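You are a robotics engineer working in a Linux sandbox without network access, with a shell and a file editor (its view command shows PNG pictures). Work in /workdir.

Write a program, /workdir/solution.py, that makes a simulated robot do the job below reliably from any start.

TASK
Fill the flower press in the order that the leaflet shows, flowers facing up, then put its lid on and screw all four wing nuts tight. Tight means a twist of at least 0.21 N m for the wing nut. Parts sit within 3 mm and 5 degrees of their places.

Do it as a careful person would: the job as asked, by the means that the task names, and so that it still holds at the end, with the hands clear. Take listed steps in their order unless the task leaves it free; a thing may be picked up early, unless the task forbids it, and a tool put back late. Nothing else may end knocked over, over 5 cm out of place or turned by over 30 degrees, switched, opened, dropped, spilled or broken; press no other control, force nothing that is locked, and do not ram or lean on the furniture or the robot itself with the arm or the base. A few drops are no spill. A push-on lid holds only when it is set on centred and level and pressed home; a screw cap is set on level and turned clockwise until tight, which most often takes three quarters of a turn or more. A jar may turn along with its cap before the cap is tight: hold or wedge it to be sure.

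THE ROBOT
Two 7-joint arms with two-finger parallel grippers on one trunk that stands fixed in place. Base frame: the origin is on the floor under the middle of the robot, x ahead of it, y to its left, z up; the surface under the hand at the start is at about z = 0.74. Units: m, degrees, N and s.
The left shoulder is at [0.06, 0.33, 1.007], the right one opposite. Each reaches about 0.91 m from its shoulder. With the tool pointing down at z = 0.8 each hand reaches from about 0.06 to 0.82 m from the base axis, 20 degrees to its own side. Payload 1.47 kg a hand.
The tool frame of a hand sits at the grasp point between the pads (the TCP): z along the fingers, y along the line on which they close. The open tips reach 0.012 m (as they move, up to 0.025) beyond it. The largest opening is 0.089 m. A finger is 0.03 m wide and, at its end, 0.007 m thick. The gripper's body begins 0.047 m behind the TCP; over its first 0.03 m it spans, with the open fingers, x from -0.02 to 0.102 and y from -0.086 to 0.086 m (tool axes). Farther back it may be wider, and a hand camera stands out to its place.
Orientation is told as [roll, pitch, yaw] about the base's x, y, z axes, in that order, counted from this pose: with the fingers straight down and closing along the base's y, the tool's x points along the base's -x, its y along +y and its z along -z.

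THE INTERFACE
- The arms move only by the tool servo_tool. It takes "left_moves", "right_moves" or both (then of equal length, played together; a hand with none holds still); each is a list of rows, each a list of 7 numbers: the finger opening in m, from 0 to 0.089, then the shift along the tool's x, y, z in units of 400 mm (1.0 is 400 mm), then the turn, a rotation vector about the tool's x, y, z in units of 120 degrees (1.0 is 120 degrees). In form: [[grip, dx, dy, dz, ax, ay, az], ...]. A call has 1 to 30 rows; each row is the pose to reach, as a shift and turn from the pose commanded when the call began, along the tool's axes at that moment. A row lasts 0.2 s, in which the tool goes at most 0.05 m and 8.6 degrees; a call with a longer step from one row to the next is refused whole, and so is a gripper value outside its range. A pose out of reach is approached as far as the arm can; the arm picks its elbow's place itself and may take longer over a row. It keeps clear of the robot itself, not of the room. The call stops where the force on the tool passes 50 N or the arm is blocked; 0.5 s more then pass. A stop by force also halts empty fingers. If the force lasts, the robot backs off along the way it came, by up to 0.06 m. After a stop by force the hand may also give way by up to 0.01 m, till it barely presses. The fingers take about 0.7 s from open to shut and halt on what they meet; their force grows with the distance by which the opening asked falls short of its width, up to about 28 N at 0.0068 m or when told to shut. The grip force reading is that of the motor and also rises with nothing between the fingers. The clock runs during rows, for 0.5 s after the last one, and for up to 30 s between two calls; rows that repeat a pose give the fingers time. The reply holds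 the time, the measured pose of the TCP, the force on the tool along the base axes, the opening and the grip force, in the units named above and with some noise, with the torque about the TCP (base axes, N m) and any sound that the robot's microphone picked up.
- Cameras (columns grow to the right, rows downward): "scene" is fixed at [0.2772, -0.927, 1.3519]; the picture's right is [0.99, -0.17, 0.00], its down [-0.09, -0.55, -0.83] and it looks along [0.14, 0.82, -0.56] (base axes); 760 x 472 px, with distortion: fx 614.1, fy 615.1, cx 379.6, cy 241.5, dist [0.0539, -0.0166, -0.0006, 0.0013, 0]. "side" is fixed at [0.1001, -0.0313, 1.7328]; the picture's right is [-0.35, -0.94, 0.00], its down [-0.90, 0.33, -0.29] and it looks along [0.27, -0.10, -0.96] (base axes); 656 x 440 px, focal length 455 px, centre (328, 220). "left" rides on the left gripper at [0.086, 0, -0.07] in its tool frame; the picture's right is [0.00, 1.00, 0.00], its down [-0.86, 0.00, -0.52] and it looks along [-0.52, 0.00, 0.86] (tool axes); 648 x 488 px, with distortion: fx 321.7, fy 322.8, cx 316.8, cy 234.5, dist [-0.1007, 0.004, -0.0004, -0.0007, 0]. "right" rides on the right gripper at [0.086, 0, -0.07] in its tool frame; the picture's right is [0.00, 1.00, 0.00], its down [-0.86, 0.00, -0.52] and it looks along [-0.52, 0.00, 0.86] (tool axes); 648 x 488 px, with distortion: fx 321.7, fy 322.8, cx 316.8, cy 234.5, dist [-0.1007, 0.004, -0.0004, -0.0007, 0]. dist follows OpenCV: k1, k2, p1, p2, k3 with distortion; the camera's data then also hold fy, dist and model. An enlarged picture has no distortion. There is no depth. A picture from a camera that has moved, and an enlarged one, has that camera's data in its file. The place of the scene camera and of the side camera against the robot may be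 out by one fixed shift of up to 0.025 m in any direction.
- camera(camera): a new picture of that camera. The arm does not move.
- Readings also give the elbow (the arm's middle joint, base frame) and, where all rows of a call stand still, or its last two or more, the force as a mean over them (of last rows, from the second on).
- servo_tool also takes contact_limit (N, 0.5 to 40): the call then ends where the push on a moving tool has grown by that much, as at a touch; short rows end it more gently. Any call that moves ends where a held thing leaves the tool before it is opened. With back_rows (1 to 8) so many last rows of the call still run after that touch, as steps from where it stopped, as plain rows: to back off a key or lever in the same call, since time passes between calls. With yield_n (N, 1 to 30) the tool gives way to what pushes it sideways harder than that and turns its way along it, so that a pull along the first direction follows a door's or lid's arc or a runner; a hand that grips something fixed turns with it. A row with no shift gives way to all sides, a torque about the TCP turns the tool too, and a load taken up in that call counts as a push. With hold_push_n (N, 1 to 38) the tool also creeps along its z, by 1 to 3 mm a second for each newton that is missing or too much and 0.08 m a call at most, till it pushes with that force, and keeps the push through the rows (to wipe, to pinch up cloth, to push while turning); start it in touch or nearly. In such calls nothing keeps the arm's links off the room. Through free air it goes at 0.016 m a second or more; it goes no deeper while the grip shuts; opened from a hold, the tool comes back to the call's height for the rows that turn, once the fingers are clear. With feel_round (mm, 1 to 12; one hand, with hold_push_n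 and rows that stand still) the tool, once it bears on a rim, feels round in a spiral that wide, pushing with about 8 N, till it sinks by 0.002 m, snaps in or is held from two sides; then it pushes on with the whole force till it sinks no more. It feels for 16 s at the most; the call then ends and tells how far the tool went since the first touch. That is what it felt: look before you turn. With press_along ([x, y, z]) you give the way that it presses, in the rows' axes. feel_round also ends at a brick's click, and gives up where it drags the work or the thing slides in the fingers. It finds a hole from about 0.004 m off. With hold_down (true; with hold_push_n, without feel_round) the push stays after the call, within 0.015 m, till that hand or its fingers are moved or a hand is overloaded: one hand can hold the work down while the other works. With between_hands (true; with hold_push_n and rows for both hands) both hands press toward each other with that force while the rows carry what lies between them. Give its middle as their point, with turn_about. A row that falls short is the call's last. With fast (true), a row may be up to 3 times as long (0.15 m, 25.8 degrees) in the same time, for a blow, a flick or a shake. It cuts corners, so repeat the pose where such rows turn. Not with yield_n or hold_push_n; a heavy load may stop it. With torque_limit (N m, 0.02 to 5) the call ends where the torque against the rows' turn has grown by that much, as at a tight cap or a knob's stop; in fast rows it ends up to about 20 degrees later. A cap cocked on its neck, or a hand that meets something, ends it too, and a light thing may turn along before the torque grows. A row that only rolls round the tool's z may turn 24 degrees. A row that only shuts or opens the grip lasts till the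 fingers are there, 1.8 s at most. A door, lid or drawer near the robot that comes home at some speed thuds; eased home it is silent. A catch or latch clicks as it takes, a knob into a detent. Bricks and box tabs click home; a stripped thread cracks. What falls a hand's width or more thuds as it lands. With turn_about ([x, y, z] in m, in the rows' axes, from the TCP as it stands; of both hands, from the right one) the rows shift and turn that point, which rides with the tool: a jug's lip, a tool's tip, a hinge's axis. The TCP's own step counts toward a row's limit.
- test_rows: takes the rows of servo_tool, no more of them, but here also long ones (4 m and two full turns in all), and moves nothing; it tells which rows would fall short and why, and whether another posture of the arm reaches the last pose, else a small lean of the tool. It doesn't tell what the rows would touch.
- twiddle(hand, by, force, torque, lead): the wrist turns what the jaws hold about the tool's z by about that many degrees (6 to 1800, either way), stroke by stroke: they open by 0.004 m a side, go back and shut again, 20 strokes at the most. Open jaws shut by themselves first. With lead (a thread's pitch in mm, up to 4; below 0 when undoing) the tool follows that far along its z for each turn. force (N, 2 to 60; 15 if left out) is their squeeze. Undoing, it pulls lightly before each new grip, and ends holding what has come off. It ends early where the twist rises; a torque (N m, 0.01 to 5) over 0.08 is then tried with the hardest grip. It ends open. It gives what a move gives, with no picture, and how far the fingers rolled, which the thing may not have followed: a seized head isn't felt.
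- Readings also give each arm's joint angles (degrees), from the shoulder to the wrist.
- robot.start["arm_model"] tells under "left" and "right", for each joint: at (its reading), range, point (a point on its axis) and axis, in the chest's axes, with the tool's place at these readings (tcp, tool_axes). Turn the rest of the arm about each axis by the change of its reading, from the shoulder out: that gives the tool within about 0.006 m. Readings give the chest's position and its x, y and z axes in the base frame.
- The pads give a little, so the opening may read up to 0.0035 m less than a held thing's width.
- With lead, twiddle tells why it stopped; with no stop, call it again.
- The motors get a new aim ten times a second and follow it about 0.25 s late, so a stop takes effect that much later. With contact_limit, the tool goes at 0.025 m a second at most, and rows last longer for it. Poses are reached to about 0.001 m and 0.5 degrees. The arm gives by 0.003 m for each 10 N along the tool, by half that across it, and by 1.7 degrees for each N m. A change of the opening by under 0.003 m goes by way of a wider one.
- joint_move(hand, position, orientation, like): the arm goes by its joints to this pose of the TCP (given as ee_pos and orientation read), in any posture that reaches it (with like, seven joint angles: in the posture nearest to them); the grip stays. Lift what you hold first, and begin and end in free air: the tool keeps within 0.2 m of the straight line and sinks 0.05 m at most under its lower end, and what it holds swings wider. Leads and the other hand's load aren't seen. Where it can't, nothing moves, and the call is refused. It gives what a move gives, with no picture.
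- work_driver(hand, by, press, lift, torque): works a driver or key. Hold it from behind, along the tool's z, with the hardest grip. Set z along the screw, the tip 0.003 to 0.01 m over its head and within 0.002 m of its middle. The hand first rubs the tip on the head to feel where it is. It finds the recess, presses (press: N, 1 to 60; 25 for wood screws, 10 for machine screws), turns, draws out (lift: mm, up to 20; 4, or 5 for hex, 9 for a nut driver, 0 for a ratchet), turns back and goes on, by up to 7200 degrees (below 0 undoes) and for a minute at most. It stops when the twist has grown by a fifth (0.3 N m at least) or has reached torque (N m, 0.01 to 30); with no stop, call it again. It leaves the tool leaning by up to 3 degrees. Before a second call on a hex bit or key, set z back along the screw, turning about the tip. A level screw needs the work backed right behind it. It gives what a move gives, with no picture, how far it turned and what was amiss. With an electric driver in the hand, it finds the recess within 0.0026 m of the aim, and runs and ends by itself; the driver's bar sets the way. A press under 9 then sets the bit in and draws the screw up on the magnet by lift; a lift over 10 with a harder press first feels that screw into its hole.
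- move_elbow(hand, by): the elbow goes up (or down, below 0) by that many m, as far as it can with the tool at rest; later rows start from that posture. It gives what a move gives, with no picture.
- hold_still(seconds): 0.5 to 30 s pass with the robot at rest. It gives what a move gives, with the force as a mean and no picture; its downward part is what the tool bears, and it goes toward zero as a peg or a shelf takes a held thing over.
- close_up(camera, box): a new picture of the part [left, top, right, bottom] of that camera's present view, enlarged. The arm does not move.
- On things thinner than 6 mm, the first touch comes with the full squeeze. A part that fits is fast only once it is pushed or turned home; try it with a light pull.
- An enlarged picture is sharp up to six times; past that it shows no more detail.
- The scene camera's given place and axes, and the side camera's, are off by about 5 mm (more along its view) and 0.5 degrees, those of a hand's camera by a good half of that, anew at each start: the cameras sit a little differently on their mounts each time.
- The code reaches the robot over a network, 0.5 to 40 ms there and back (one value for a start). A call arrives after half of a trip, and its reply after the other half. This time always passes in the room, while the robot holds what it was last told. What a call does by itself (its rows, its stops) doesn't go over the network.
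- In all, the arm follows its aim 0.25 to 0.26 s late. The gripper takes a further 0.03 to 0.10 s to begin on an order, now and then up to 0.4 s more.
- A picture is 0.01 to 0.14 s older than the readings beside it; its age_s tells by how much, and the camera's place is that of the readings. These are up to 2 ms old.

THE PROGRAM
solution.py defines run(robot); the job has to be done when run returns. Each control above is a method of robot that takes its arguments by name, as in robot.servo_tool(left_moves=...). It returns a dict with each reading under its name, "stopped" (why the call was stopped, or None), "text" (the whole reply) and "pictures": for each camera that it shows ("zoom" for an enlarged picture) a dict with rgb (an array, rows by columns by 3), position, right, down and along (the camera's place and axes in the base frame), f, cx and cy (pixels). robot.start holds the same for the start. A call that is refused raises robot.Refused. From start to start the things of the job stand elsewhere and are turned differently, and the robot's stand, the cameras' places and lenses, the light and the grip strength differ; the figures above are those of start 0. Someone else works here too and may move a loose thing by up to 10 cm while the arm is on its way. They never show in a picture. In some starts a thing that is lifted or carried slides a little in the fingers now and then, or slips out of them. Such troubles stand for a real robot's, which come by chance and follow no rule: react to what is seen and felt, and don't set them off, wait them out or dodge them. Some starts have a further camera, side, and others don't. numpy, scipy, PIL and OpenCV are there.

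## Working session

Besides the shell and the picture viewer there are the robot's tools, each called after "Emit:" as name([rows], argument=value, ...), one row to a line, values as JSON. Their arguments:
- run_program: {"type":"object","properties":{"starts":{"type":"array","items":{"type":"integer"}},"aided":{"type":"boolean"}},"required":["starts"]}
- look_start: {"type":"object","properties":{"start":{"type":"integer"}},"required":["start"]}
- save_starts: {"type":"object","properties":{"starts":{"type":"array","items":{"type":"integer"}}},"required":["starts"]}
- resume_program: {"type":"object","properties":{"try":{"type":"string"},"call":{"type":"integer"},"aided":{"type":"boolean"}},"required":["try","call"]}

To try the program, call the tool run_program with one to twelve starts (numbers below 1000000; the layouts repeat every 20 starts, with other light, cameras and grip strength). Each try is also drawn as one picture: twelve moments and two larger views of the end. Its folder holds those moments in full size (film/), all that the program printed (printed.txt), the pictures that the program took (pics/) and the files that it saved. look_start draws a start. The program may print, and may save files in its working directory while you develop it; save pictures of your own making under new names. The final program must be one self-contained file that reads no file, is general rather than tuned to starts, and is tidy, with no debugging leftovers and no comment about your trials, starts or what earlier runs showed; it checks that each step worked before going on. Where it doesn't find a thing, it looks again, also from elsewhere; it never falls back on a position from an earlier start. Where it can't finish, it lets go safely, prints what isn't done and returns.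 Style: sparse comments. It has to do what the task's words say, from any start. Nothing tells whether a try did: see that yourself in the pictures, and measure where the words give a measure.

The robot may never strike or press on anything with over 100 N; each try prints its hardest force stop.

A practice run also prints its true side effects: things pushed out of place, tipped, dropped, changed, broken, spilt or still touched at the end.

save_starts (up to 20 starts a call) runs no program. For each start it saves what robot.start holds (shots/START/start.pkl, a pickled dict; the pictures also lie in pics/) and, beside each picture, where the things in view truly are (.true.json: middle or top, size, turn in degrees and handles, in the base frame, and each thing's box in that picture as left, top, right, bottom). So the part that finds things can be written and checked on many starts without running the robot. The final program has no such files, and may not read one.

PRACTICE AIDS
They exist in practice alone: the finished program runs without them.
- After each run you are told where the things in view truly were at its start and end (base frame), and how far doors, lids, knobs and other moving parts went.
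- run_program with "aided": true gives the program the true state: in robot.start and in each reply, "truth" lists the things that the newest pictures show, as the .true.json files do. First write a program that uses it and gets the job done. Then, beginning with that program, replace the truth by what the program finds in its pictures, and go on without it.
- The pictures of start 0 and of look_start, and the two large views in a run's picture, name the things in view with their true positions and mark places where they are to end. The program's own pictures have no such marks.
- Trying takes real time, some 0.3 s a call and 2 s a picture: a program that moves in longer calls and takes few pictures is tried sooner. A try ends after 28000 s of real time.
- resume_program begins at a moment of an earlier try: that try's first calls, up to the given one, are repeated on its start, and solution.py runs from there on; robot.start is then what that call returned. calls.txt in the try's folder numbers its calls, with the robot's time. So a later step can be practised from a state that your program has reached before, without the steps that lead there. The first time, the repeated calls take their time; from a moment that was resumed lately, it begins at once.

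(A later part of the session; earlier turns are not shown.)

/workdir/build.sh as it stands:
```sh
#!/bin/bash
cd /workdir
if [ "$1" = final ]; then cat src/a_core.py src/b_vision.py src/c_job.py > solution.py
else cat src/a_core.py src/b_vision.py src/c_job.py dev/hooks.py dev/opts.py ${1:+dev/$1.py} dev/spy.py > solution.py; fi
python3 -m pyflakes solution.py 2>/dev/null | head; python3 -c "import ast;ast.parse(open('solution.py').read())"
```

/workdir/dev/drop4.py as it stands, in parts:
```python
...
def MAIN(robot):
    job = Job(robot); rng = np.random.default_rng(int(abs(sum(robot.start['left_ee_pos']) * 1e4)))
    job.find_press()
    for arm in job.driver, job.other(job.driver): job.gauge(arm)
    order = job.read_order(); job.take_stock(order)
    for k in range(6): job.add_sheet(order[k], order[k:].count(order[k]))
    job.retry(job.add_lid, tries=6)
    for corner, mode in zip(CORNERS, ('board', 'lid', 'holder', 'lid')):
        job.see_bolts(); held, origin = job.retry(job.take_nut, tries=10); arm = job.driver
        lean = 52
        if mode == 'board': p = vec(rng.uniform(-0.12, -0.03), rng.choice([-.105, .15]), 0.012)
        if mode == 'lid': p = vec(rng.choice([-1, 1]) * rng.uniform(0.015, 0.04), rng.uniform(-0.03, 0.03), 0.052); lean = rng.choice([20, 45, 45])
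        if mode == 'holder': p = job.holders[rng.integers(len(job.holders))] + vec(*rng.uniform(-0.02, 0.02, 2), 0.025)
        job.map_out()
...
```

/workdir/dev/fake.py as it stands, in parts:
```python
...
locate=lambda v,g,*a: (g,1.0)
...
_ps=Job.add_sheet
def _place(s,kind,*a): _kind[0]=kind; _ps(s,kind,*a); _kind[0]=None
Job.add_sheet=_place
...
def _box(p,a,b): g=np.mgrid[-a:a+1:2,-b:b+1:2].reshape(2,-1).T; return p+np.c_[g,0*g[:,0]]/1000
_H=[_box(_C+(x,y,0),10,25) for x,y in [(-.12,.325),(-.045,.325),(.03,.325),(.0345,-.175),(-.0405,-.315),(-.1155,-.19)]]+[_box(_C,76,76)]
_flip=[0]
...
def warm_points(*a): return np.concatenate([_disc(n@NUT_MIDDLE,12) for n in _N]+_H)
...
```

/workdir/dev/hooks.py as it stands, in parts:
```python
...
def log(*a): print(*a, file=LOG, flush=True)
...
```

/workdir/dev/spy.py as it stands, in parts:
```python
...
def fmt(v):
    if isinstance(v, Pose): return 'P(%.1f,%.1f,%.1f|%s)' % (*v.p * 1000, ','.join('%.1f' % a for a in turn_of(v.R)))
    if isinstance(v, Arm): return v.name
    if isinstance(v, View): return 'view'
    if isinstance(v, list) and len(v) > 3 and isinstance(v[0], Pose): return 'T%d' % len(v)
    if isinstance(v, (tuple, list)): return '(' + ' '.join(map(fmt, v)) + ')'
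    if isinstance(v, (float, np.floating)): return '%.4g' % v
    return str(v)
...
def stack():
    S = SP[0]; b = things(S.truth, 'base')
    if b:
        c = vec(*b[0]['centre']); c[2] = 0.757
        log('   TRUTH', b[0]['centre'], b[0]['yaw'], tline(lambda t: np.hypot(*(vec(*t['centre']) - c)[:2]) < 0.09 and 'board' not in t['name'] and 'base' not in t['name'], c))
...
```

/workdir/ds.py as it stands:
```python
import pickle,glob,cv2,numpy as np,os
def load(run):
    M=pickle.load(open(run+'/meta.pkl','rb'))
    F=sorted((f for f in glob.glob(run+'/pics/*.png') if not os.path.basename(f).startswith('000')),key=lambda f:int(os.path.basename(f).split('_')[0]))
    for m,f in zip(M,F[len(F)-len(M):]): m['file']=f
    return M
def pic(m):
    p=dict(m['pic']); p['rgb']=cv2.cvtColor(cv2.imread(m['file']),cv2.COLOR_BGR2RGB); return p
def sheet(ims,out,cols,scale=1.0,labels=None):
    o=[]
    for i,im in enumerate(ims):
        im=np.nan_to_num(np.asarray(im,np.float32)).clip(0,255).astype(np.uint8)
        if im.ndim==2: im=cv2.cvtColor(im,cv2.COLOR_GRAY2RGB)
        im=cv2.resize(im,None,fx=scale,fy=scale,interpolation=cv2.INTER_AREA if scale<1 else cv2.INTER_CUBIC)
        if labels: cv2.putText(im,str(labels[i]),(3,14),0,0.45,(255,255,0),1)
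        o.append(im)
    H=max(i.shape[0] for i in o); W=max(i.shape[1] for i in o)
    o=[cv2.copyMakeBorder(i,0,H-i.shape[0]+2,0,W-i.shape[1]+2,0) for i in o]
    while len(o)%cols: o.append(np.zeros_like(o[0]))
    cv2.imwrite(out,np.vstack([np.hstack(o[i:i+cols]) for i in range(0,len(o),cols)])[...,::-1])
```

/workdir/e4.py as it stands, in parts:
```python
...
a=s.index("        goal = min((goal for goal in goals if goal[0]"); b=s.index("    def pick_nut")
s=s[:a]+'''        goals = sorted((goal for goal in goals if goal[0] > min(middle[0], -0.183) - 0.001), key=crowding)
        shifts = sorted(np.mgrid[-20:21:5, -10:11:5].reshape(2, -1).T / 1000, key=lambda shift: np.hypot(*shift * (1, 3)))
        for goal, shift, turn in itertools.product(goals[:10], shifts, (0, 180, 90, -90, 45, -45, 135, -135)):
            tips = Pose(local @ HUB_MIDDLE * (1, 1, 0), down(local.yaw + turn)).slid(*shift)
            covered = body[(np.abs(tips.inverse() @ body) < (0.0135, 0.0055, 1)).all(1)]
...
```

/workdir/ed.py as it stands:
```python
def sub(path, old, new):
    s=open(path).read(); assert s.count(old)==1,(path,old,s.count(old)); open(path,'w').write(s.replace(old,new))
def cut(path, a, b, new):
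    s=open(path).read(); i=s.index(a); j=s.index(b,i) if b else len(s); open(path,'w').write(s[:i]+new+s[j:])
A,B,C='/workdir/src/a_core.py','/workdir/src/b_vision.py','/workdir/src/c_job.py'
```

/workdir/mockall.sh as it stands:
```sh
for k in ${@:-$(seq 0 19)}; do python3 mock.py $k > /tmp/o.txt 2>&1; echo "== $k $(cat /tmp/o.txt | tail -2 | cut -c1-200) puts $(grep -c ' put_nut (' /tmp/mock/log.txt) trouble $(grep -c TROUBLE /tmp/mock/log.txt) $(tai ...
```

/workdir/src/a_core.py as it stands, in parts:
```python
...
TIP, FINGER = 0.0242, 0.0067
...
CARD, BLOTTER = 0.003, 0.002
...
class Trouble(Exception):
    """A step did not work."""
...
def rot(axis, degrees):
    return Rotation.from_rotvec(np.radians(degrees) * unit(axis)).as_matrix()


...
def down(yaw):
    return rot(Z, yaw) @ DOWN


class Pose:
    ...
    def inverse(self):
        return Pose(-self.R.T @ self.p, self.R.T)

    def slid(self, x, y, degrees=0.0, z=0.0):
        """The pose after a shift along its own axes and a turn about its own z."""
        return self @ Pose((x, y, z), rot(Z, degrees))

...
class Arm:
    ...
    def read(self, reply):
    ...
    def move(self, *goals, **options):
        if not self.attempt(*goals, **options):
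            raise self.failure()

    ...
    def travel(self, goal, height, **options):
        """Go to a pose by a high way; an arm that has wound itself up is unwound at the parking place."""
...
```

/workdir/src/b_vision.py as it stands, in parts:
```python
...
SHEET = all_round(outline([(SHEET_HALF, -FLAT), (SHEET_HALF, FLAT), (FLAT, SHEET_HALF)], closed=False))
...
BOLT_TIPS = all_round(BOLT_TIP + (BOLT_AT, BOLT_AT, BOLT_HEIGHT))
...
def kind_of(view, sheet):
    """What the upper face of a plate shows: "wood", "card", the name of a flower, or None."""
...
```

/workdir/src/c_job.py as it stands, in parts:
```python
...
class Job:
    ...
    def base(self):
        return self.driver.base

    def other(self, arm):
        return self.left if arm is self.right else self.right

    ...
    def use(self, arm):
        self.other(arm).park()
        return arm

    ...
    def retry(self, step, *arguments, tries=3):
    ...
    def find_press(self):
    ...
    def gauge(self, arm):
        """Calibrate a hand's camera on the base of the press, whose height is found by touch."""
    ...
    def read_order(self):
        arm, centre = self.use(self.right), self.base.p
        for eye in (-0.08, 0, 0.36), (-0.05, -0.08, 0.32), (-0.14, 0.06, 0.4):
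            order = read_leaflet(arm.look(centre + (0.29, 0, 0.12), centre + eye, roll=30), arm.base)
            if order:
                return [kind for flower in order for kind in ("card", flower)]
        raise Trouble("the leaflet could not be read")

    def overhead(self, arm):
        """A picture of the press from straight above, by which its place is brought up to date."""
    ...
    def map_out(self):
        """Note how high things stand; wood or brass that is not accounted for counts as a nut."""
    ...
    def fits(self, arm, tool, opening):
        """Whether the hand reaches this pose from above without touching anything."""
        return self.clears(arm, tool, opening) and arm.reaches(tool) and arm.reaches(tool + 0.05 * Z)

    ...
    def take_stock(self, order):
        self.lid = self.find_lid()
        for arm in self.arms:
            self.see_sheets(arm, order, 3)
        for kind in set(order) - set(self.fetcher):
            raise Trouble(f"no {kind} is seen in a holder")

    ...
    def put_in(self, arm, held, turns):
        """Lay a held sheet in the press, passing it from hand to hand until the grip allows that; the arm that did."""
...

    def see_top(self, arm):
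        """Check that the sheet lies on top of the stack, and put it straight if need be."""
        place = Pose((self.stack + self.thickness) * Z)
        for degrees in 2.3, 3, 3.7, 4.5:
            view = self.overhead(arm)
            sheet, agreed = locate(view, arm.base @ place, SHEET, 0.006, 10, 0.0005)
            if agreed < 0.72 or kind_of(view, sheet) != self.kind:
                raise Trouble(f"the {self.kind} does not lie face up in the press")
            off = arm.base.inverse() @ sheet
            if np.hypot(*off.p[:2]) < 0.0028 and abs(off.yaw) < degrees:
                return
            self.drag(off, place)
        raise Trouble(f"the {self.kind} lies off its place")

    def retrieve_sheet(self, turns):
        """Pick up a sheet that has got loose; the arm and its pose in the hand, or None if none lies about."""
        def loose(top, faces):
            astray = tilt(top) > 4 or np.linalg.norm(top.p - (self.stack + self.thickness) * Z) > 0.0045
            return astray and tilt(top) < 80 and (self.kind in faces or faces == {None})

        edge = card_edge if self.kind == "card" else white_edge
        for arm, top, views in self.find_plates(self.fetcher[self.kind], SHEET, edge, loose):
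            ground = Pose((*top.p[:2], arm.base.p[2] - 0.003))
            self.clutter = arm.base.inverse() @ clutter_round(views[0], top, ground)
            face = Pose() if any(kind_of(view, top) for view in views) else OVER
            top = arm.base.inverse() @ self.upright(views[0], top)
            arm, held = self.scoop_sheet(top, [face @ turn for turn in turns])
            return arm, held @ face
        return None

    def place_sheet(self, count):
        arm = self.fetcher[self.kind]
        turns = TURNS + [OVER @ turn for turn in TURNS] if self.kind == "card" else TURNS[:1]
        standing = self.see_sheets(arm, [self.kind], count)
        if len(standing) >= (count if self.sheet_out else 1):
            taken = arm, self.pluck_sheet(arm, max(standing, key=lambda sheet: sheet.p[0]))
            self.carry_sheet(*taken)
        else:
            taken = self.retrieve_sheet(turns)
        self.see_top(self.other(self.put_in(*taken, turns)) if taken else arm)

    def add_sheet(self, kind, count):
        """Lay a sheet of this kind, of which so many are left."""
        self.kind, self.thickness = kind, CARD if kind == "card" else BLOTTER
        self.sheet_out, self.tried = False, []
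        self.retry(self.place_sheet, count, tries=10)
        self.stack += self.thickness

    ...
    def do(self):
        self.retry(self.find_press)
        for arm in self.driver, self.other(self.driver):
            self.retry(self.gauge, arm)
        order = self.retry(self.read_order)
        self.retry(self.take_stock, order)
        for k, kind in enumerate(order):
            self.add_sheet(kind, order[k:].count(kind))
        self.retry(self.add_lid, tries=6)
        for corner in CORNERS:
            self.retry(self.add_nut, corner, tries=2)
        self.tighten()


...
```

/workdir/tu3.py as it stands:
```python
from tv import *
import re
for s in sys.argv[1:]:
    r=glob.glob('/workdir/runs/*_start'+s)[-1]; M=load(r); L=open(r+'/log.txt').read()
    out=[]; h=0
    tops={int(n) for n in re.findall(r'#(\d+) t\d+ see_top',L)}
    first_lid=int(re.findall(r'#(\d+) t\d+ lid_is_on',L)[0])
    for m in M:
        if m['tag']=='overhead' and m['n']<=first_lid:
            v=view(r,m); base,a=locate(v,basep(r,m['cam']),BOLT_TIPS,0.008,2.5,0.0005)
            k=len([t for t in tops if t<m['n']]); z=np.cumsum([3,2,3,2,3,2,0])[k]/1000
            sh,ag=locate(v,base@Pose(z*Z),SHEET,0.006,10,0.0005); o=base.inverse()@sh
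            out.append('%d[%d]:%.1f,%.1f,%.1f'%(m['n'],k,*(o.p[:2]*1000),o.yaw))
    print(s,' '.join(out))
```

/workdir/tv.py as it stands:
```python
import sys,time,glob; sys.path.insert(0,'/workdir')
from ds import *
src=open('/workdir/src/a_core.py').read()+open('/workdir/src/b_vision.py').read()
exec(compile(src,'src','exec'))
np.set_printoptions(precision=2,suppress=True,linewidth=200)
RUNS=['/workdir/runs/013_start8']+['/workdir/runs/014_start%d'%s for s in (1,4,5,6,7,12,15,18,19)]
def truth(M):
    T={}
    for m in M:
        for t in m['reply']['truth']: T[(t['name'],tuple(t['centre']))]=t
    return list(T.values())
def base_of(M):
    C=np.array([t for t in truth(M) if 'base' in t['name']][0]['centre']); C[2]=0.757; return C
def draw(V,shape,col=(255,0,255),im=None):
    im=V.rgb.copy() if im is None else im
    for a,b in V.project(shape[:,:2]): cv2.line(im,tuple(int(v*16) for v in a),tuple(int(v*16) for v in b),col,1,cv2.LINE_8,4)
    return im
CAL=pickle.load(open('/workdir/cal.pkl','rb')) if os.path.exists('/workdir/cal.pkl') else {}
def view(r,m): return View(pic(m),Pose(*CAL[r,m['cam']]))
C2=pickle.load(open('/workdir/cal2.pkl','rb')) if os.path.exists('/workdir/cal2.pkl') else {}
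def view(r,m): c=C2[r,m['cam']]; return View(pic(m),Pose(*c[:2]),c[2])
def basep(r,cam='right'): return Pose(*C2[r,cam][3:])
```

```bash
cd /workdir; python3 tu3.py 212 213 214 215 216 217 218 219 221 223 227 228; for d in runs/032_start{101,108,109,113,117,119}; do echo == $d; grep -B1 'TRUTH \[' $d/log.txt | python3 -c "
import sys,re
t=0
for l in sys.stdin:
    g=re.search(r'#\d+ t(\d+) (\w+)',l)
    if g: t=g[1]; w=g[2]
    elif 'TRUTH' in l:
        b=re.search(r'\] (\S+)',l)[1]; T=re.findall(r'(card|pans|fern|mari|lid) (-?\d+),(-?\d+),(\d+) y(-?\d+)',l); T=sorted((x for x in T if int(x[3])<30),key=lambda x:int(x[3]))
        print(t,w[:7],b,' '.join('%d'%((int(x[4])+90+90)%180-90) for x in T),end=' | ')
"; echo; done
```

```text
212 82[0]:-1.3,-0.8,0.5 106[1]:-0.4,1.0,0.4 132[2]:-0.1,-1.2,0.6 156[3]:-1.2,0.8,0.3 180[4]:-1.5,-0.8,0.1 204[5]:-1.1,0.2,-1.1 208[6]:-0.9,-0.1,-1.0
213 86[0]:-0.0,-1.6,0.3 111[1]:0.1,1.8,-0.0 137[2]:-0.1,-1.5,-0.1 161[3]:0.1,2.3,-0.3 187[4]:-0.1,-1.9,-0.2 211[5]:-0.9,0.3,-0.4 215[6]:-1.0,0.2,-0.5
214 84[0]:0.0,-1.8,0.1 107[1]:-1.8,0.0,-0.8 132[2]:0.5,-0.8,0.3 158[3]:-0.8,0.4,-0.3 182[4]:-0.1,-0.4,0.6 209[5]:-0.9,0.7,-0.0 213[6]:-0.8,0.6,-0.0
215 82[0]:-0.3,-1.2,-0.2 106[1]:-1.3,0.2,-1.5 130[2]:-0.7,-0.2,-0.1 154[3]:-1.6,0.4,-1.3 178[4]:0.1,-2.1,0.1 205[5]:-0.1,-1.8,-4.1 215[5]:-0.6,-1.3,-3.2 226[5]:-0.7,-1.2,-2.9 230[6]:-0.7,-1.4,-3.0
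216 82[0]:-0.3,-1.1,0.2 105[1]:-0.9,0.8,-0.6 129[2]:-0.0,0.6,0.2 155[3]:0.0,1.7,0.5 182[4]:0.1,-1.6,-0.1 208[5]:-1.3,0.0,-0.9 213[6]:-1.3,0.1,-1.0
217 96[0]:-0.6,-0.9,0.2 124[1]:-0.1,1.9,-0.5 151[2]:-0.2,-1.3,-0.7 178[3]:0.1,1.9,0.6 205[4]:-0.1,-1.5,0.1 231[5]:-0.7,0.7,-0.3 237[6]:-0.7,0.8,-0.3
218 86[0]:-1.1,-0.3,-0.2 110[1]:-0.4,1.5,-1.3 134[2]:-0.2,0.1,0.3 206[3]:0.7,-1.2,0.5 235[4]:-0.2,-1.4,-0.4 259[5]:-1.3,0.6,-1.1 264[6]:-1.4,0.5,-1.2
219 91[0]:-0.2,-1.7,0.0 117[1]:-0.5,0.4,-2.1 143[2]:-1.4,0.9,0.3 170[3]:0.3,0.8,-1.2 200[4]:-0.5,-1.7,0.4 229[5]:0.1,1.6,-0.3 235[6]:-0.1,1.6,-0.4
221 87[0]:-0.3,-1.6,-0.2 111[1]:-0.3,1.4,0.2 137[2]:-0.1,-1.8,-0.3 165[3]:0.2,1.6,0.6 191[4]:-0.0,-1.6,0.2 217[5]:-0.9,1.1,-1.3 222[6]:-0.8,1.1,-1.3
223 79[0]:0.0,-1.5,-0.3 102[1]:0.5,1.4,1.5 126[2]:0.1,-1.6,0.2 168[3]:-1.5,-0.5,-0.4 194[4]:-1.1,-0.7,0.1 218[5]:0.3,1.0,0.2 222[6]:0.3,1.1,0.2
227 86[0]:-1.1,-0.6,-0.2 110[1]:-0.3,1.4,-0.3 135[2]:-1.0,-0.7,-0.2 159[3]:-0.4,1.5,0.3 183[4]:-0.5,-1.8,-0.7 207[5]:-1.7,-6.3,-2.6 253[5]:0.1,1.3,-2.4 267[5]:0.2,1.8,-2.0 272[6]:0.2,1.7,-2.0
228 84[0]:-1.8,-0.1,-0.5 108[1]:0.2,0.9,-1.5 133[2]:-0.2,-1.6,-0.2 157[3]:-1.1,0.9,0.3 181[4]:-1.1,0.9,0.3 206[4]:-0.7,-1.3,-0.1 230[5]:-0.9,0.8,-0.9 234[6]:-0.9,0.7,-0.9
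== runs/032_start101
198 see_top -90.0 0 | 247 see_top -90.0 0 -1 | 300 see_top -90.0 0 0 0 | 355 see_top -90.0 0 0 -1 0 | 407 see_top -90.0 0 0 -1 0 0 | 454 see_top -90.0 0 0 -1 0 0 0 | 466 lid_is_ -90.0 0 0 -1 0 0 0 | 503 lid_is_ -90.0 0 -1 -1 0 0 0 0 | 505 see_bol -90.0 0 -1 -1 0 0 0 0 | 613 see_bol -90.0 0 -1 -1 0 0 0 0 | 750 see_bol -90.0 -2 -2 -2 -1 -1 -1 1 | 769 see_bol -90.0 -2 -2 -2 -1 -1 -1 1 | 811 see_bol -90.0 -2 -2 -2 -1 -1 -1 1 | 920 see_bol -90.0 -1 -2 -2 -1 -1 -1 1 | 944 see_bol -90.0 -1 -2 -2 -1 -1 -1 1 | 1050 see_bol -90.0 -1 -2 -2 -1 -1 -1 1 | 1207 see_bol -90.0 -1 -1 -1 0 0 0 0 | 1226 see_bol -90.0 -1 -1 -2 -1 -1 0 0 | 1303 see_bol -90.0 -1 -1 -2 -1 -1 0 0 | 1413 see_bol -90.0 -1 -1 -2 -1 -1 0 0 | 
== runs/032_start108
221 see_top -90.0 1 | 272 see_top -90.0 0 0 | 330 see_top -90.0 0 0 0 | 384 see_top -90.0 0 0 -1 0 | 437 see_top -90.0 0 0 -1 0 0 | 536 see_top -90.0 0 0 -1 0 -2 -2 | 551 lid_is_ -90.0 0 0 -1 0 -2 -2 | 587 lid_is_ -90.0 0 0 -1 0 -2 -2 0 | 589 see_bol -90.0 0 0 -1 0 -2 -2 0 | 733 see_bol -90.0 0 0 -1 0 -2 -2 0 | 809 see_bol -90.0 0 0 -1 0 -2 -2 0 | 831 see_bol -90.0 -1 -1 -1 0 -3 -3 -1 | 872 see_bol -90.0 -1 -1 -1 0 -3 -3 -1 | 944 see_bol -91.0 0 -1 -1 0 -2 -2 0 | 965 see_bol -91.0 0 -1 -1 0 -2 -2 0 | 1003 see_bol -91.0 0 -1 -1 0 -2 -2 0 | 1082 see_bol -91.0 -1 -1 -1 -1 -2 -2 -1 | 1105 see_bol -91.0 -1 -1 -1 -1 -2 -2 -1 | 1151 see_bol -91.0 -1 -1 -1 -1 -2 -2 -1 | 1237 see_bol -90.0 -1 -1 -2 -1 -3 -3 0 | 
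== runs/032_start109
200 see_top -90.0 0 | 249 see_top -90.0 0 0 | 303 see_top -90.0 0 0 -1 | 352 see_top -90.0 0 0 -1 -1 | 410 see_top -90.0 0 0 -1 -1 0 | 458 see_top -90.0 0 0 -1 -1 -1 0 | 470 lid_is_ -90.0 0 0 -1 -1 -1 0 | 500 lid_is_ -90.0 0 0 -1 -1 -1 0 0 | 502 see_bol -90.0 0 0 -1 -1 -1 0 0 | 642 see_bol -90.0 0 0 -1 -1 -1 0 0 | 711 see_bol -90.0 0 0 -1 -1 -1 0 0 | 730 see_bol -90.0 0 0 -1 -1 -1 0 0 | 769 see_bol -90.0 0 0 -1 -1 -1 0 0 | 869 see_bol -90.0 -1 0 -2 -2 -1 -1 0 | 888 see_bol -90.0 -1 0 -2 -2 -1 -1 0 | 929 see_bol -90.0 -1 0 -2 -2 -1 -1 0 | 1092 see_bol -90.0 -1 0 -2 -2 -1 -1 0 | 1112 see_bol -90.0 -1 0 -2 -2 -1 -1 0 | 1158 see_bol -90.0 -1 0 -2 -2 -1 -1 0 | 1297 see_bol -90.0 -1 -1 -2 -2 -2 -1 0 | 
== runs/032_start113
196 see_top -90.0 0 | 246 see_top -90.0 0 0 | 297 see_top -90.0 0 1 0 | 350 see_top -90.0 0 0 0 1 | 400 see_top -90.0 0 1 0 1 0 | 449 see_top -90.0 0 1 0 1 0 0 | 458 lid_is_ -90.0 0 1 0 1 0 0 | 488 lid_is_ -90.0 0 0 0 1 -1 0 0 | 490 see_bol -90.0 0 0 0 1 -1 0 0 | 544 see_bol -90.0 0 0 0 1 -1 0 0 | 607 see_bol -90.0 0 1 1 1 0 0 1 | 628 see_bol -90.0 0 1 0 1 0 0 1 | 657 see_bol -90.0 0 1 0 1 0 0 1 | 746 see_bol -90.0 0 1 0 1 0 0 1 | 766 see_bol -90.0 0 1 0 1 0 0 0 | 851 see_bol -90.0 0 1 0 1 0 0 0 | 1012 see_bol -90.0 0 1 0 1 0 0 1 | 1031 see_bol -90.0 0 1 0 1 0 0 0 | 1095 see_bol -90.0 0 1 0 1 0 0 0 | 1158 see_bol -90.0 0 0 0 0 -1 0 0 | 
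== runs/032_start117
205 see_top -90.0 0 | 258 see_top -90.0 -1 -2 | 311 see_top -90.0 -1 -2 0 | 360 see_top -90.0 -1 -2 -1 -1 | 421 see_top -90.0 -1 -1 0 0 1 | 469 see_top -90.0 -1 -1 0 0 -1 -2 | 483 lid_is_ -90.0 -1 -1 0 0 -1 -2 | 517 lid_is_ -90.0 -1 -2 0 0 -1 -2 0 | 519 see_bol -90.0 -1 -2 0 0 -1 -2 0 | 574 see_bol -90.0 -1 -2 0 0 -1 -2 0 | 640 see_bol -90.0 -1 -2 0 0 -1 -2 0 | 663 see_bol -90.0 -1 -2 -1 0 -2 -3 0 | 705 see_bol -90.0 -1 -2 -1 0 -2 -3 0 | 777 see_bol -90.0 -1 -2 0 0 -2 -3 0 | 797 see_bol -90.0 -1 -2 -1 0 -2 -3 0 | 835 see_bol -90.0 -1 -2 -1 0 -2 -3 0 | 998 see_bol -90.0 -2 -2 0 0 -1 -2 0 | 1019 see_bol -90.0 -2 -2 0 0 -1 -2 0 | 1104 see_bol -90.0 -2 -2 0 0 -1 -2 0 | 1208 see_bol -90.0 -2 -2 0 0 -2 -3 0 | 
== runs/032_start119
202 see_top -90.0 -1 | 253 see_top -90.0 -2 0 | 308 see_top -90.0 -2 0 0 | 361 see_top -90.0 -2 0 -1 0 | 416 see_top -90.0 -2 0 -1 0 0 | 466 see_top -90.0 -1 0 -1 0 -1 0 | 476 lid_is_ -90.0 -1 0 -1 0 -1 0 | 505 lid_is_ -90.0 -1 0 -1 0 -1 0 0 | 507 see_bol -90.0 -1 0 -1 0 -1 0 0 | 556 see_bol -90.0 -1 0 -1 0 -1 0 0 | 626 see_bol -90.0 -1 1 0 1 0 0 0 | 648 see_bol -90.0 -1 1 0 1 0 0 0 | 691 see_bol -90.0 -1 1 0 1 0 0 0 | 749 see_bol -90.0 -1 1 0 0 0 0 0 | 797 see_bol -90.0 -1 1 0 0 0 0 0 | 858 see_bol -90.0 -1 1 0 0 0 0 0 | 910 see_bol -90.0 -1 1 0 0 0 0 0 | 962 see_bol -90.0 -1 1 0 0 0 0 0 | 1035 see_bol -90.0 -1 0 0 0 0 0 0 | 1058 see_bol -90.0 -1 0 0 0 0 0 0 | 1103 see_bol -90.0 -1 0 0 0 0 0 0 | 1235 see_bol -90.0 -1 0 0 0 0 0 0 | 1256 see_bol -90.0 -1 0 0 0 0 0 0 | 1286 see_bol -90.0 -1 0 0 0 0 0 0 | 1356 see_bol -90.0 -1 0 0 0 0 0 0 | 
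```

```bash
cd /workdir; python3 - <<'EOF'
import cv2,glob
for r in ['028_start150','028_start157','033_start227']:
    im=cv2.imread('runs/%s/film.png'%r); print(r,im.shape, sorted(glob.glob('runs/%s/film/*'%r))[-3:])
im=cv2.imread('runs/028_start150/film.png'); h=im.shape[0]; cv2.imwrite('v/b.png',im[int(h*0.55):])
EOF
python3 - <<'EOF'
from ds import *
M=[m for m in load('runs/033_start227') if 183<=m['n']<=272]
print([(m['n'],m['tag']) for m in M])
S=[m for m in M if m['tag'] in('overhead','see_in_hand')]
sheet([pic(m)['rgb'] for m in S],'v/a.png',4,0.6,['%s %d'%(m['tag'],m['n']) for m in S])
EOF
```

```text
028_start150 (1000, 1280, 3) ['runs/028_start150/film/09_798s.png', 'runs/028_start150/film/10_933s.png', 'runs/028_start150/film/11_1036s.png']
028_start157 (1000, 1280, 3) ['runs/028_start157/film/09_836s.png', 'runs/028_start157/film/10_933s.png', 'runs/028_start157/film/11_1080s.png']
033_start227 (1000, 1280, 3) ['runs/033_start227/film/09_1026s.png', 'runs/033_start227/film/10_1269s.png', 'runs/033_start227/film/11_1451s.png']
[(183, 'overhead'), (185, 'see_sheets'), (195, 'see_in_hand'), (207, 'overhead'), (211, 'see_sheets'), (213, 'see_sheets'), (215, 'see_sheets'), (217, 'retrieve_sheet'), (219, 'retrieve_sheet'), (221, 'retrieve_sheet'), (223, 'retrieve_sheet'), (225, 'retrieve_sheet'), (227, 'retrieve_sheet'), (229, 'retrieve_sheet'), (241, 'see_in_hand'), (253, 'overhead'), (267, 'overhead'), (272, 'overhead')]
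```

View /workdir/v/a.png

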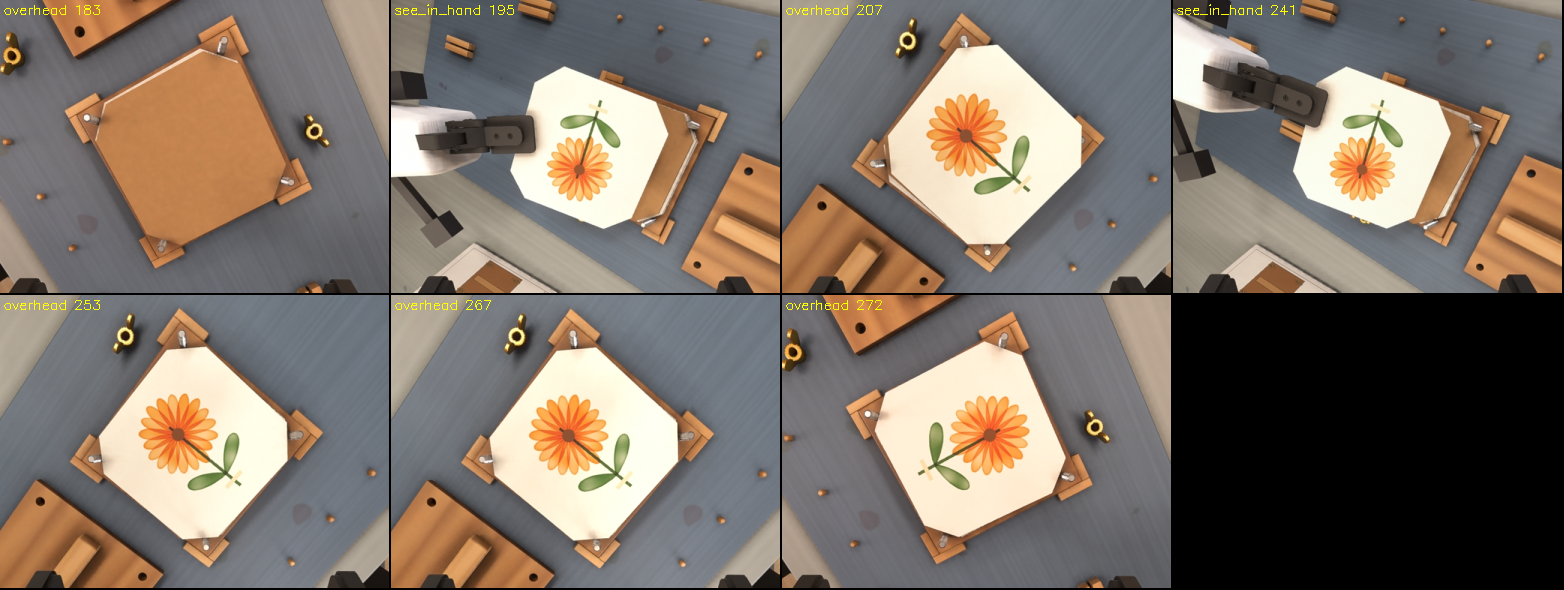

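View /workdir/v/b.png

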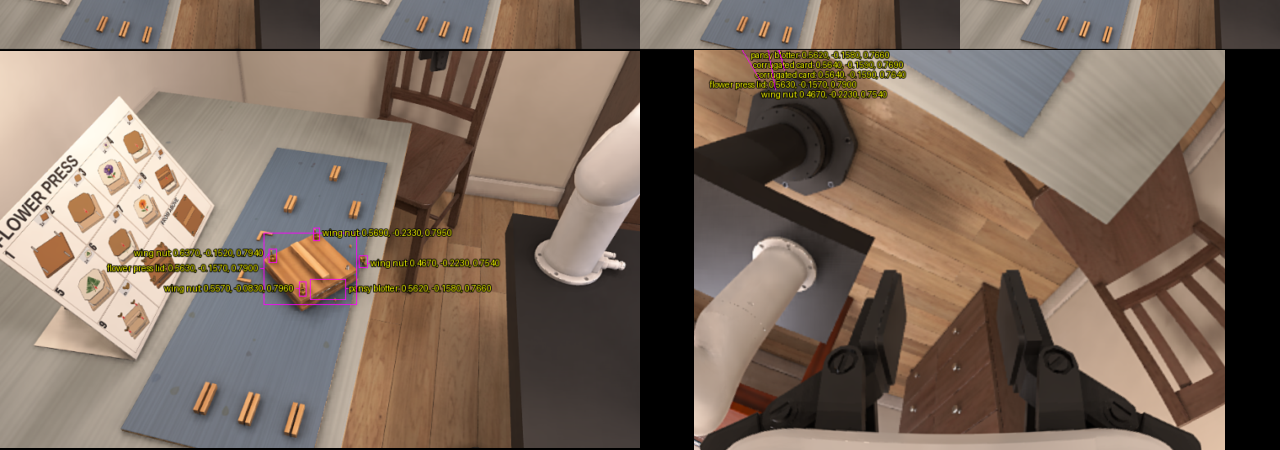

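```bash
cd /workdir; cp -r src src_old11; cat > e5.py <<'EOF'
from ed import *
s=open(C).read()
a=s.index("    def see_top(self, arm):"); b=s.index("    def retrieve_sheet")
s=s[:a]+'''    def square_up(self):
        """Nudge the stack to and fro by its edges with two fingers abreast, which turns its sheets straight."""
        self.map_out()
        for arm, turn in itertools.product((self.driver, self.other(self.driver)), (90, 270, 0, 180)):
            middle = arm.base @ Pose((0, 0, TIP + 0.0016), down(turn))
            if all(self.fits(arm, middle.slid(x, 0), 0.06) for x in (0.0848, -0.0848)):
                for x in 0.0725, -0.0725, 0.0725, -0.075:
                    beside = middle.slid(0.083 * np.sign(x), 0)
                    self.use(arm).travel(beside + 0.02 * Z, middle.p[2] + 0.04, opening=0.06)
                    arm.move(beside, step=0.005, contact_limit=4)
                    arm.attempt(middle.slid(x, 0), step=0.001, rest=1, contact_limit=2)
                    arm.move(beside, beside + 0.04 * Z, step=0.01)
                return

    def see_top(self, arm, square):
        """Check that the sheet lies on top of the stack, and square the stack up if asked to or if need be."""
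        place = Pose((self.stack + self.thickness) * Z)
        for degrees in 0 if square else 2, 2, 3, 4:
            view = self.overhead(arm)
            sheet, agreed = locate(view, arm.base @ place, SHEET, 0.006, 10, 0.0005)
            if agreed < 0.72 or kind_of(view, sheet) != self.kind:
                raise Trouble(f"the {self.kind} does not lie face up in the press")
            off = arm.base.inverse() @ sheet
            if np.hypot(*off.p[:2]) < 0.0028 and abs(off.yaw) < degrees:
                return
            self.clutter = arm.base.inverse() @ warm_points(view, arm.base + -0.003 * Z, (0.12, 0.12))
            self.square_up()
        raise Trouble(f"the {self.kind} lies off its place")

'''+s[b:]
open(C,'w').write(s)
sub(C,"def place_sheet(self, count):","def place_sheet(self, count, last):")
sub(C,"self.see_top(self.other(self.put_in(*taken, turns)) if taken else arm)","self.see_top(self.other(self.put_in(*taken, turns)) if taken else arm, last)")
sub(C,"def add_sheet(self, kind, count):","def add_sheet(self, kinds):")
sub(C,'''        """Lay a sheet of this kind, of which so many are left."""
        self.kind, self.thickness = kind, CARD if kind == "card" else BLOTTER
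''','''        """Lay the first of the sheets that are left."""
        self.kind, self.thickness = kinds[0], CARD if kinds[0] == "card" else BLOTTER
''')
sub(C,"self.retry(self.place_sheet, count, tries=10)","self.retry(self.place_sheet, kinds.count(self.kind), len(kinds) == 1, tries=10)")
sub(C,'''        for k, kind in enumerate(order):
            self.add_sheet(kind, order[k:].count(kind))
''','''        for k in range(len(order)):
            self.add_sheet(order[k:])
''')
EOF
python3 e5.py
sed -i 's/def _place(s,kind,\*a): _kind\[0\]=kind; _ps(s,kind,\*a); _kind\[0\]=None/def _place(s,kinds): _kind[0]=kinds[0]; _ps(s,kinds); _kind[0]=None/' dev/fake.py
sed -i 's/job.add_sheet(order\[k\], order\[k:\].count(order\[k\]))/job.add_sheet(order[k:])/' dev/drop4.py
cat > dev/skew.py <<'EOF'
# own practice: sheets laid skewed, then the stack is squared
def MAIN(robot):
    job = Job(robot); rng = np.random.default_rng(int(abs(sum(robot.start['left_ee_pos']) * 1e4)))
    job.find_press()
    for arm in job.driver, job.other(job.driver): job.gauge(arm)
    order = job.read_order(); job.take_stock(order)
    skew = [0]; _tp = Job.tilted_place
    def tilted_place(arm):
        T = arm.base @ Pose(R=rot(Z, skew[0] + 1e-6)) @ arm.base.inverse(); return tuple(T @ p for p in _tp(job, arm))
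    job.tilted_place = tilted_place
    def look(arm):
        view = job.overhead(arm); sheet, agreed = locate(view, arm.base @ Pose((job.stack + job.thickness) * Z), SHEET, 0.006, 10, 0.0005)
        log('TOP', fmt(arm.base.inverse() @ sheet), '%.2f' % agreed, 'base', fmt(arm.base)); stack()
        job.clutter = arm.base.inverse() @ warm_points(view, arm.base + -0.003 * Z, (0.12, 0.12))
        if agreed < 0.72: raise Trouble('not flat')
    job.see_top = lambda arm, square: look(arm)
    for k in range(6):
        skew[0] = rng.choice([-1, 1]) * rng.uniform(1.5, 4.5); log('SKEW %.1f' % skew[0]); job.add_sheet(order[k:])
    job.stack -= job.thickness
    _at = Arm.attempt
    def attempt(s, *a, **k):
        r = _at(s, *a, **k)
        if k.get('contact_limit') == 2: log('   push', r, np.round((s.base.inverse() @ s.pose).p * 1000 - (0, 0, 1000 * TIP), 1), 'F', s.force)
        return r
    Arm.attempt = attempt
    for k in range(3): job.square_up(); look(job.driver)
EOF
./build.sh; bash mockall.sh; grep -c square_up /tmp/mock/log*.txt | tr '\n' ' '; ./build.sh skew; bash mockall.sh 3; grep 'push\|square' /tmp/mock/log.txt | head -5
```

```text
== 0  puts 0 trouble 0 END t848 real 5 calls 448
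== 1  puts 3 trouble 0 END t955 real 6 calls 509
== 2  puts 0 trouble 0 END t840 real 5 calls 446
== 3  puts 2 trouble 0 END t878 real 5 calls 480
== 4  puts 1 trouble 0 END t880 real 5 calls 468
== 5  puts 0 trouble 0 END t875 real 5 calls 452
== 6  puts 0 trouble 0 END t849 real 5 calls 449
== 7  puts 2 trouble 0 END t886 real 6 calls 478
== 8  puts 2 trouble 0 END t897 real 6 calls 480
== 9  puts 2 trouble 0 END t901 real 6 calls 479
== 10  puts 0 trouble 0 END t836 real 6 calls 444
== 11  puts 0 trouble 0 END t825 real 4 calls 443
== 12  puts 1 trouble 0 END t872 real 4 calls 465
== 13  puts 1 trouble 0 END t875 real 5 calls 466
== 14  puts 2 trouble 0 END t873 real 5 calls 475
== 15  puts 1 trouble 0 END t873 real 5 calls 467
== 16  puts 2 trouble 0 END t888 real 6 calls 478
== 17  puts 1 trouble 0 END t881 real 5 calls 464
== 18  puts 0 trouble 0 END t848 real 5 calls 448
== 19  puts 0 trouble 0 END t837 real 5 calls 447
/tmp/mock/log.txt:1 /tmp/mock/log0.txt:1 /tmp/mock/log1.txt:1 /tmp/mock/log10.txt:1 /tmp/mock/log11.txt:1 /tmp/mock/log12.txt:1 /tmp/mock/log13.txt:1 /tmp/mock/log14.txt:1 /tmp/mock/log15.txt:1 /tmp/mock/log16.txt:1 /tmp/mock/log17.txt:1 /tmp/mock/log18.txt:1 /tmp/mock/log19.txt:1 /tmp/mock/log2.txt:1 /tmp/mock/log3.txt:1 /tmp/mock/log4.txt:1 /tmp/mock/log5.txt:1 /tmp/mock/log6.txt:1 /tmp/mock/log7.txt:1 /tmp/mock/log8.txt:1 /tmp/mock/log9.txt:1 == 3  puts 0 trouble 0 END t374 real 3 calls 206
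#198 t362 square_up () -> None
#202 t372 square_up () -> None
#204 t373 square_up () -> None
```

```bash
cd /workdir; sed -i 's/\[_box(_C,76,76)\]/[_box(_C,67,67)]/' dev/fake.py; ./build.sh skew; for k in $(seq 0 19); do python3 mock.py $k >/dev/null 2>&1; echo "$k $(grep -c push /tmp/mock/log.txt) $(grep push /tmp/mock/log.txt | head -1 | cut -c1-50) $(grep -c TROUBLE /tmp/mock/log.txt)"; done
cat > tx7.py <<'EOF'
from tv import *
import re
exec(open('src/c_job.py').read())
for r in sorted(glob.glob('/workdir/runs/033*')):
    M=load(r); L=open(r+'/log.txt').read(); n=int(re.findall(r'#(\d+) t\d+ see_top',L)[-1])
    m=[m for m in M if m['tag']=='overhead' and m['n']<=n][-1]; v=view(r,m); base,a=locate(v,basep(r,m['cam']),BOLT_TIPS,0.008,2.5,0.0005)
    c=base.inverse()@warm_points(v,base+-0.003*Z,(.12,.12))*1000
    out=[]
    for t in (0,90,180,270):
        p=c@rot(Z,t+1e-9); p=p[(np.abs(p[:,1])>26)&(np.abs(p[:,1])<44)&(p[:,0]>60)&(p[:,0]<103)][:,0]
        out.append('%d'%(p.max() if len(p) else 0))
    print(r[-3:],out,end='; ')
EOF
python3 tx7.py
```

```text
0 12    push True [  0.  -72.5   1.6] F [0.2 0.3 1.1] 0
1 12    push True [  0.  -72.5   1.6] F [-0.6 -0.3  0.4 0
2 12    push True [  0.  -72.5   1.6] F [0.4 0.3 0.5] 0
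3 12    push True [  0.  -72.5   1.6] F [ 0.9 -0.6  0.9 0
4 12    push True [ -0.  -72.5   1.6] F [0.9 0.5 0.8] 0
5 12    push True [  0.  -72.5   1.6] F [ 1.  -0.4  0.1 0
6 12    push True [  0.  -72.5   1.6] F [-0.7  0.4  0.2 0
7 12    push True [  0.  -72.5   1.6] F [ 1.1 -0.1 -0.7 0
8 12    push True [  0.  -72.5   1.6] F [-0.1 -0.4  0.1 0
9 12    push True [  0.  -72.5   1.6] F [0.6 0.1 0.2] 0
10 12    push True [  0.  -72.5   1.6] F [-0.3  0.2 -0.4 0
11 12    push True [  0.  -72.5   1.6] F [0.3 0.1 0.2] 0
12 12    push True [  0.  -72.5   1.6] F [-0.5  1.2  0.9 0
13 12    push True [  0.  -72.5   1.6] F [-0.2  0.  -0.5 0
14 12    push True [  0.  -72.5   1.6] F [0.9 0.3 0. ] 0
15 12    push True [  0.  -72.5   1.6] F [-0.4 -0.4  0.  0
16 12    push True [  0.  -72.5   1.6] F [ 0.9 -0.6 -0.2 0
17 12    push True [  0.  -72.5   1.6] F [ 0.7 -0.5 -0.3 0
18 12    push True [  0.  -72.5   1.6] F [ 0.7 -0.7  1.2 0
19 12    push True [  0.  -72.5   1.6] F [-0.2  0.5  0.5 0
212 ['66', '101', '72', '66']; 213 ['66', '68', '102', '66']; 214 ['102', '102', '66', '66']; 215 ['66', '102', '72', '66']; 216 ['66', '102', '66', '66']; 217 ['66', '102', '66', '66']; 218 ['66', '102', '66', '66']; 219 ['66', '66', '72', '66']; 221 ['66', '101', '66', '66']; 223 ['66', '102', '66', '66']; 227 ['97', '102', '66', '66']; 228 ['66', '102', '66', '66']; 
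```

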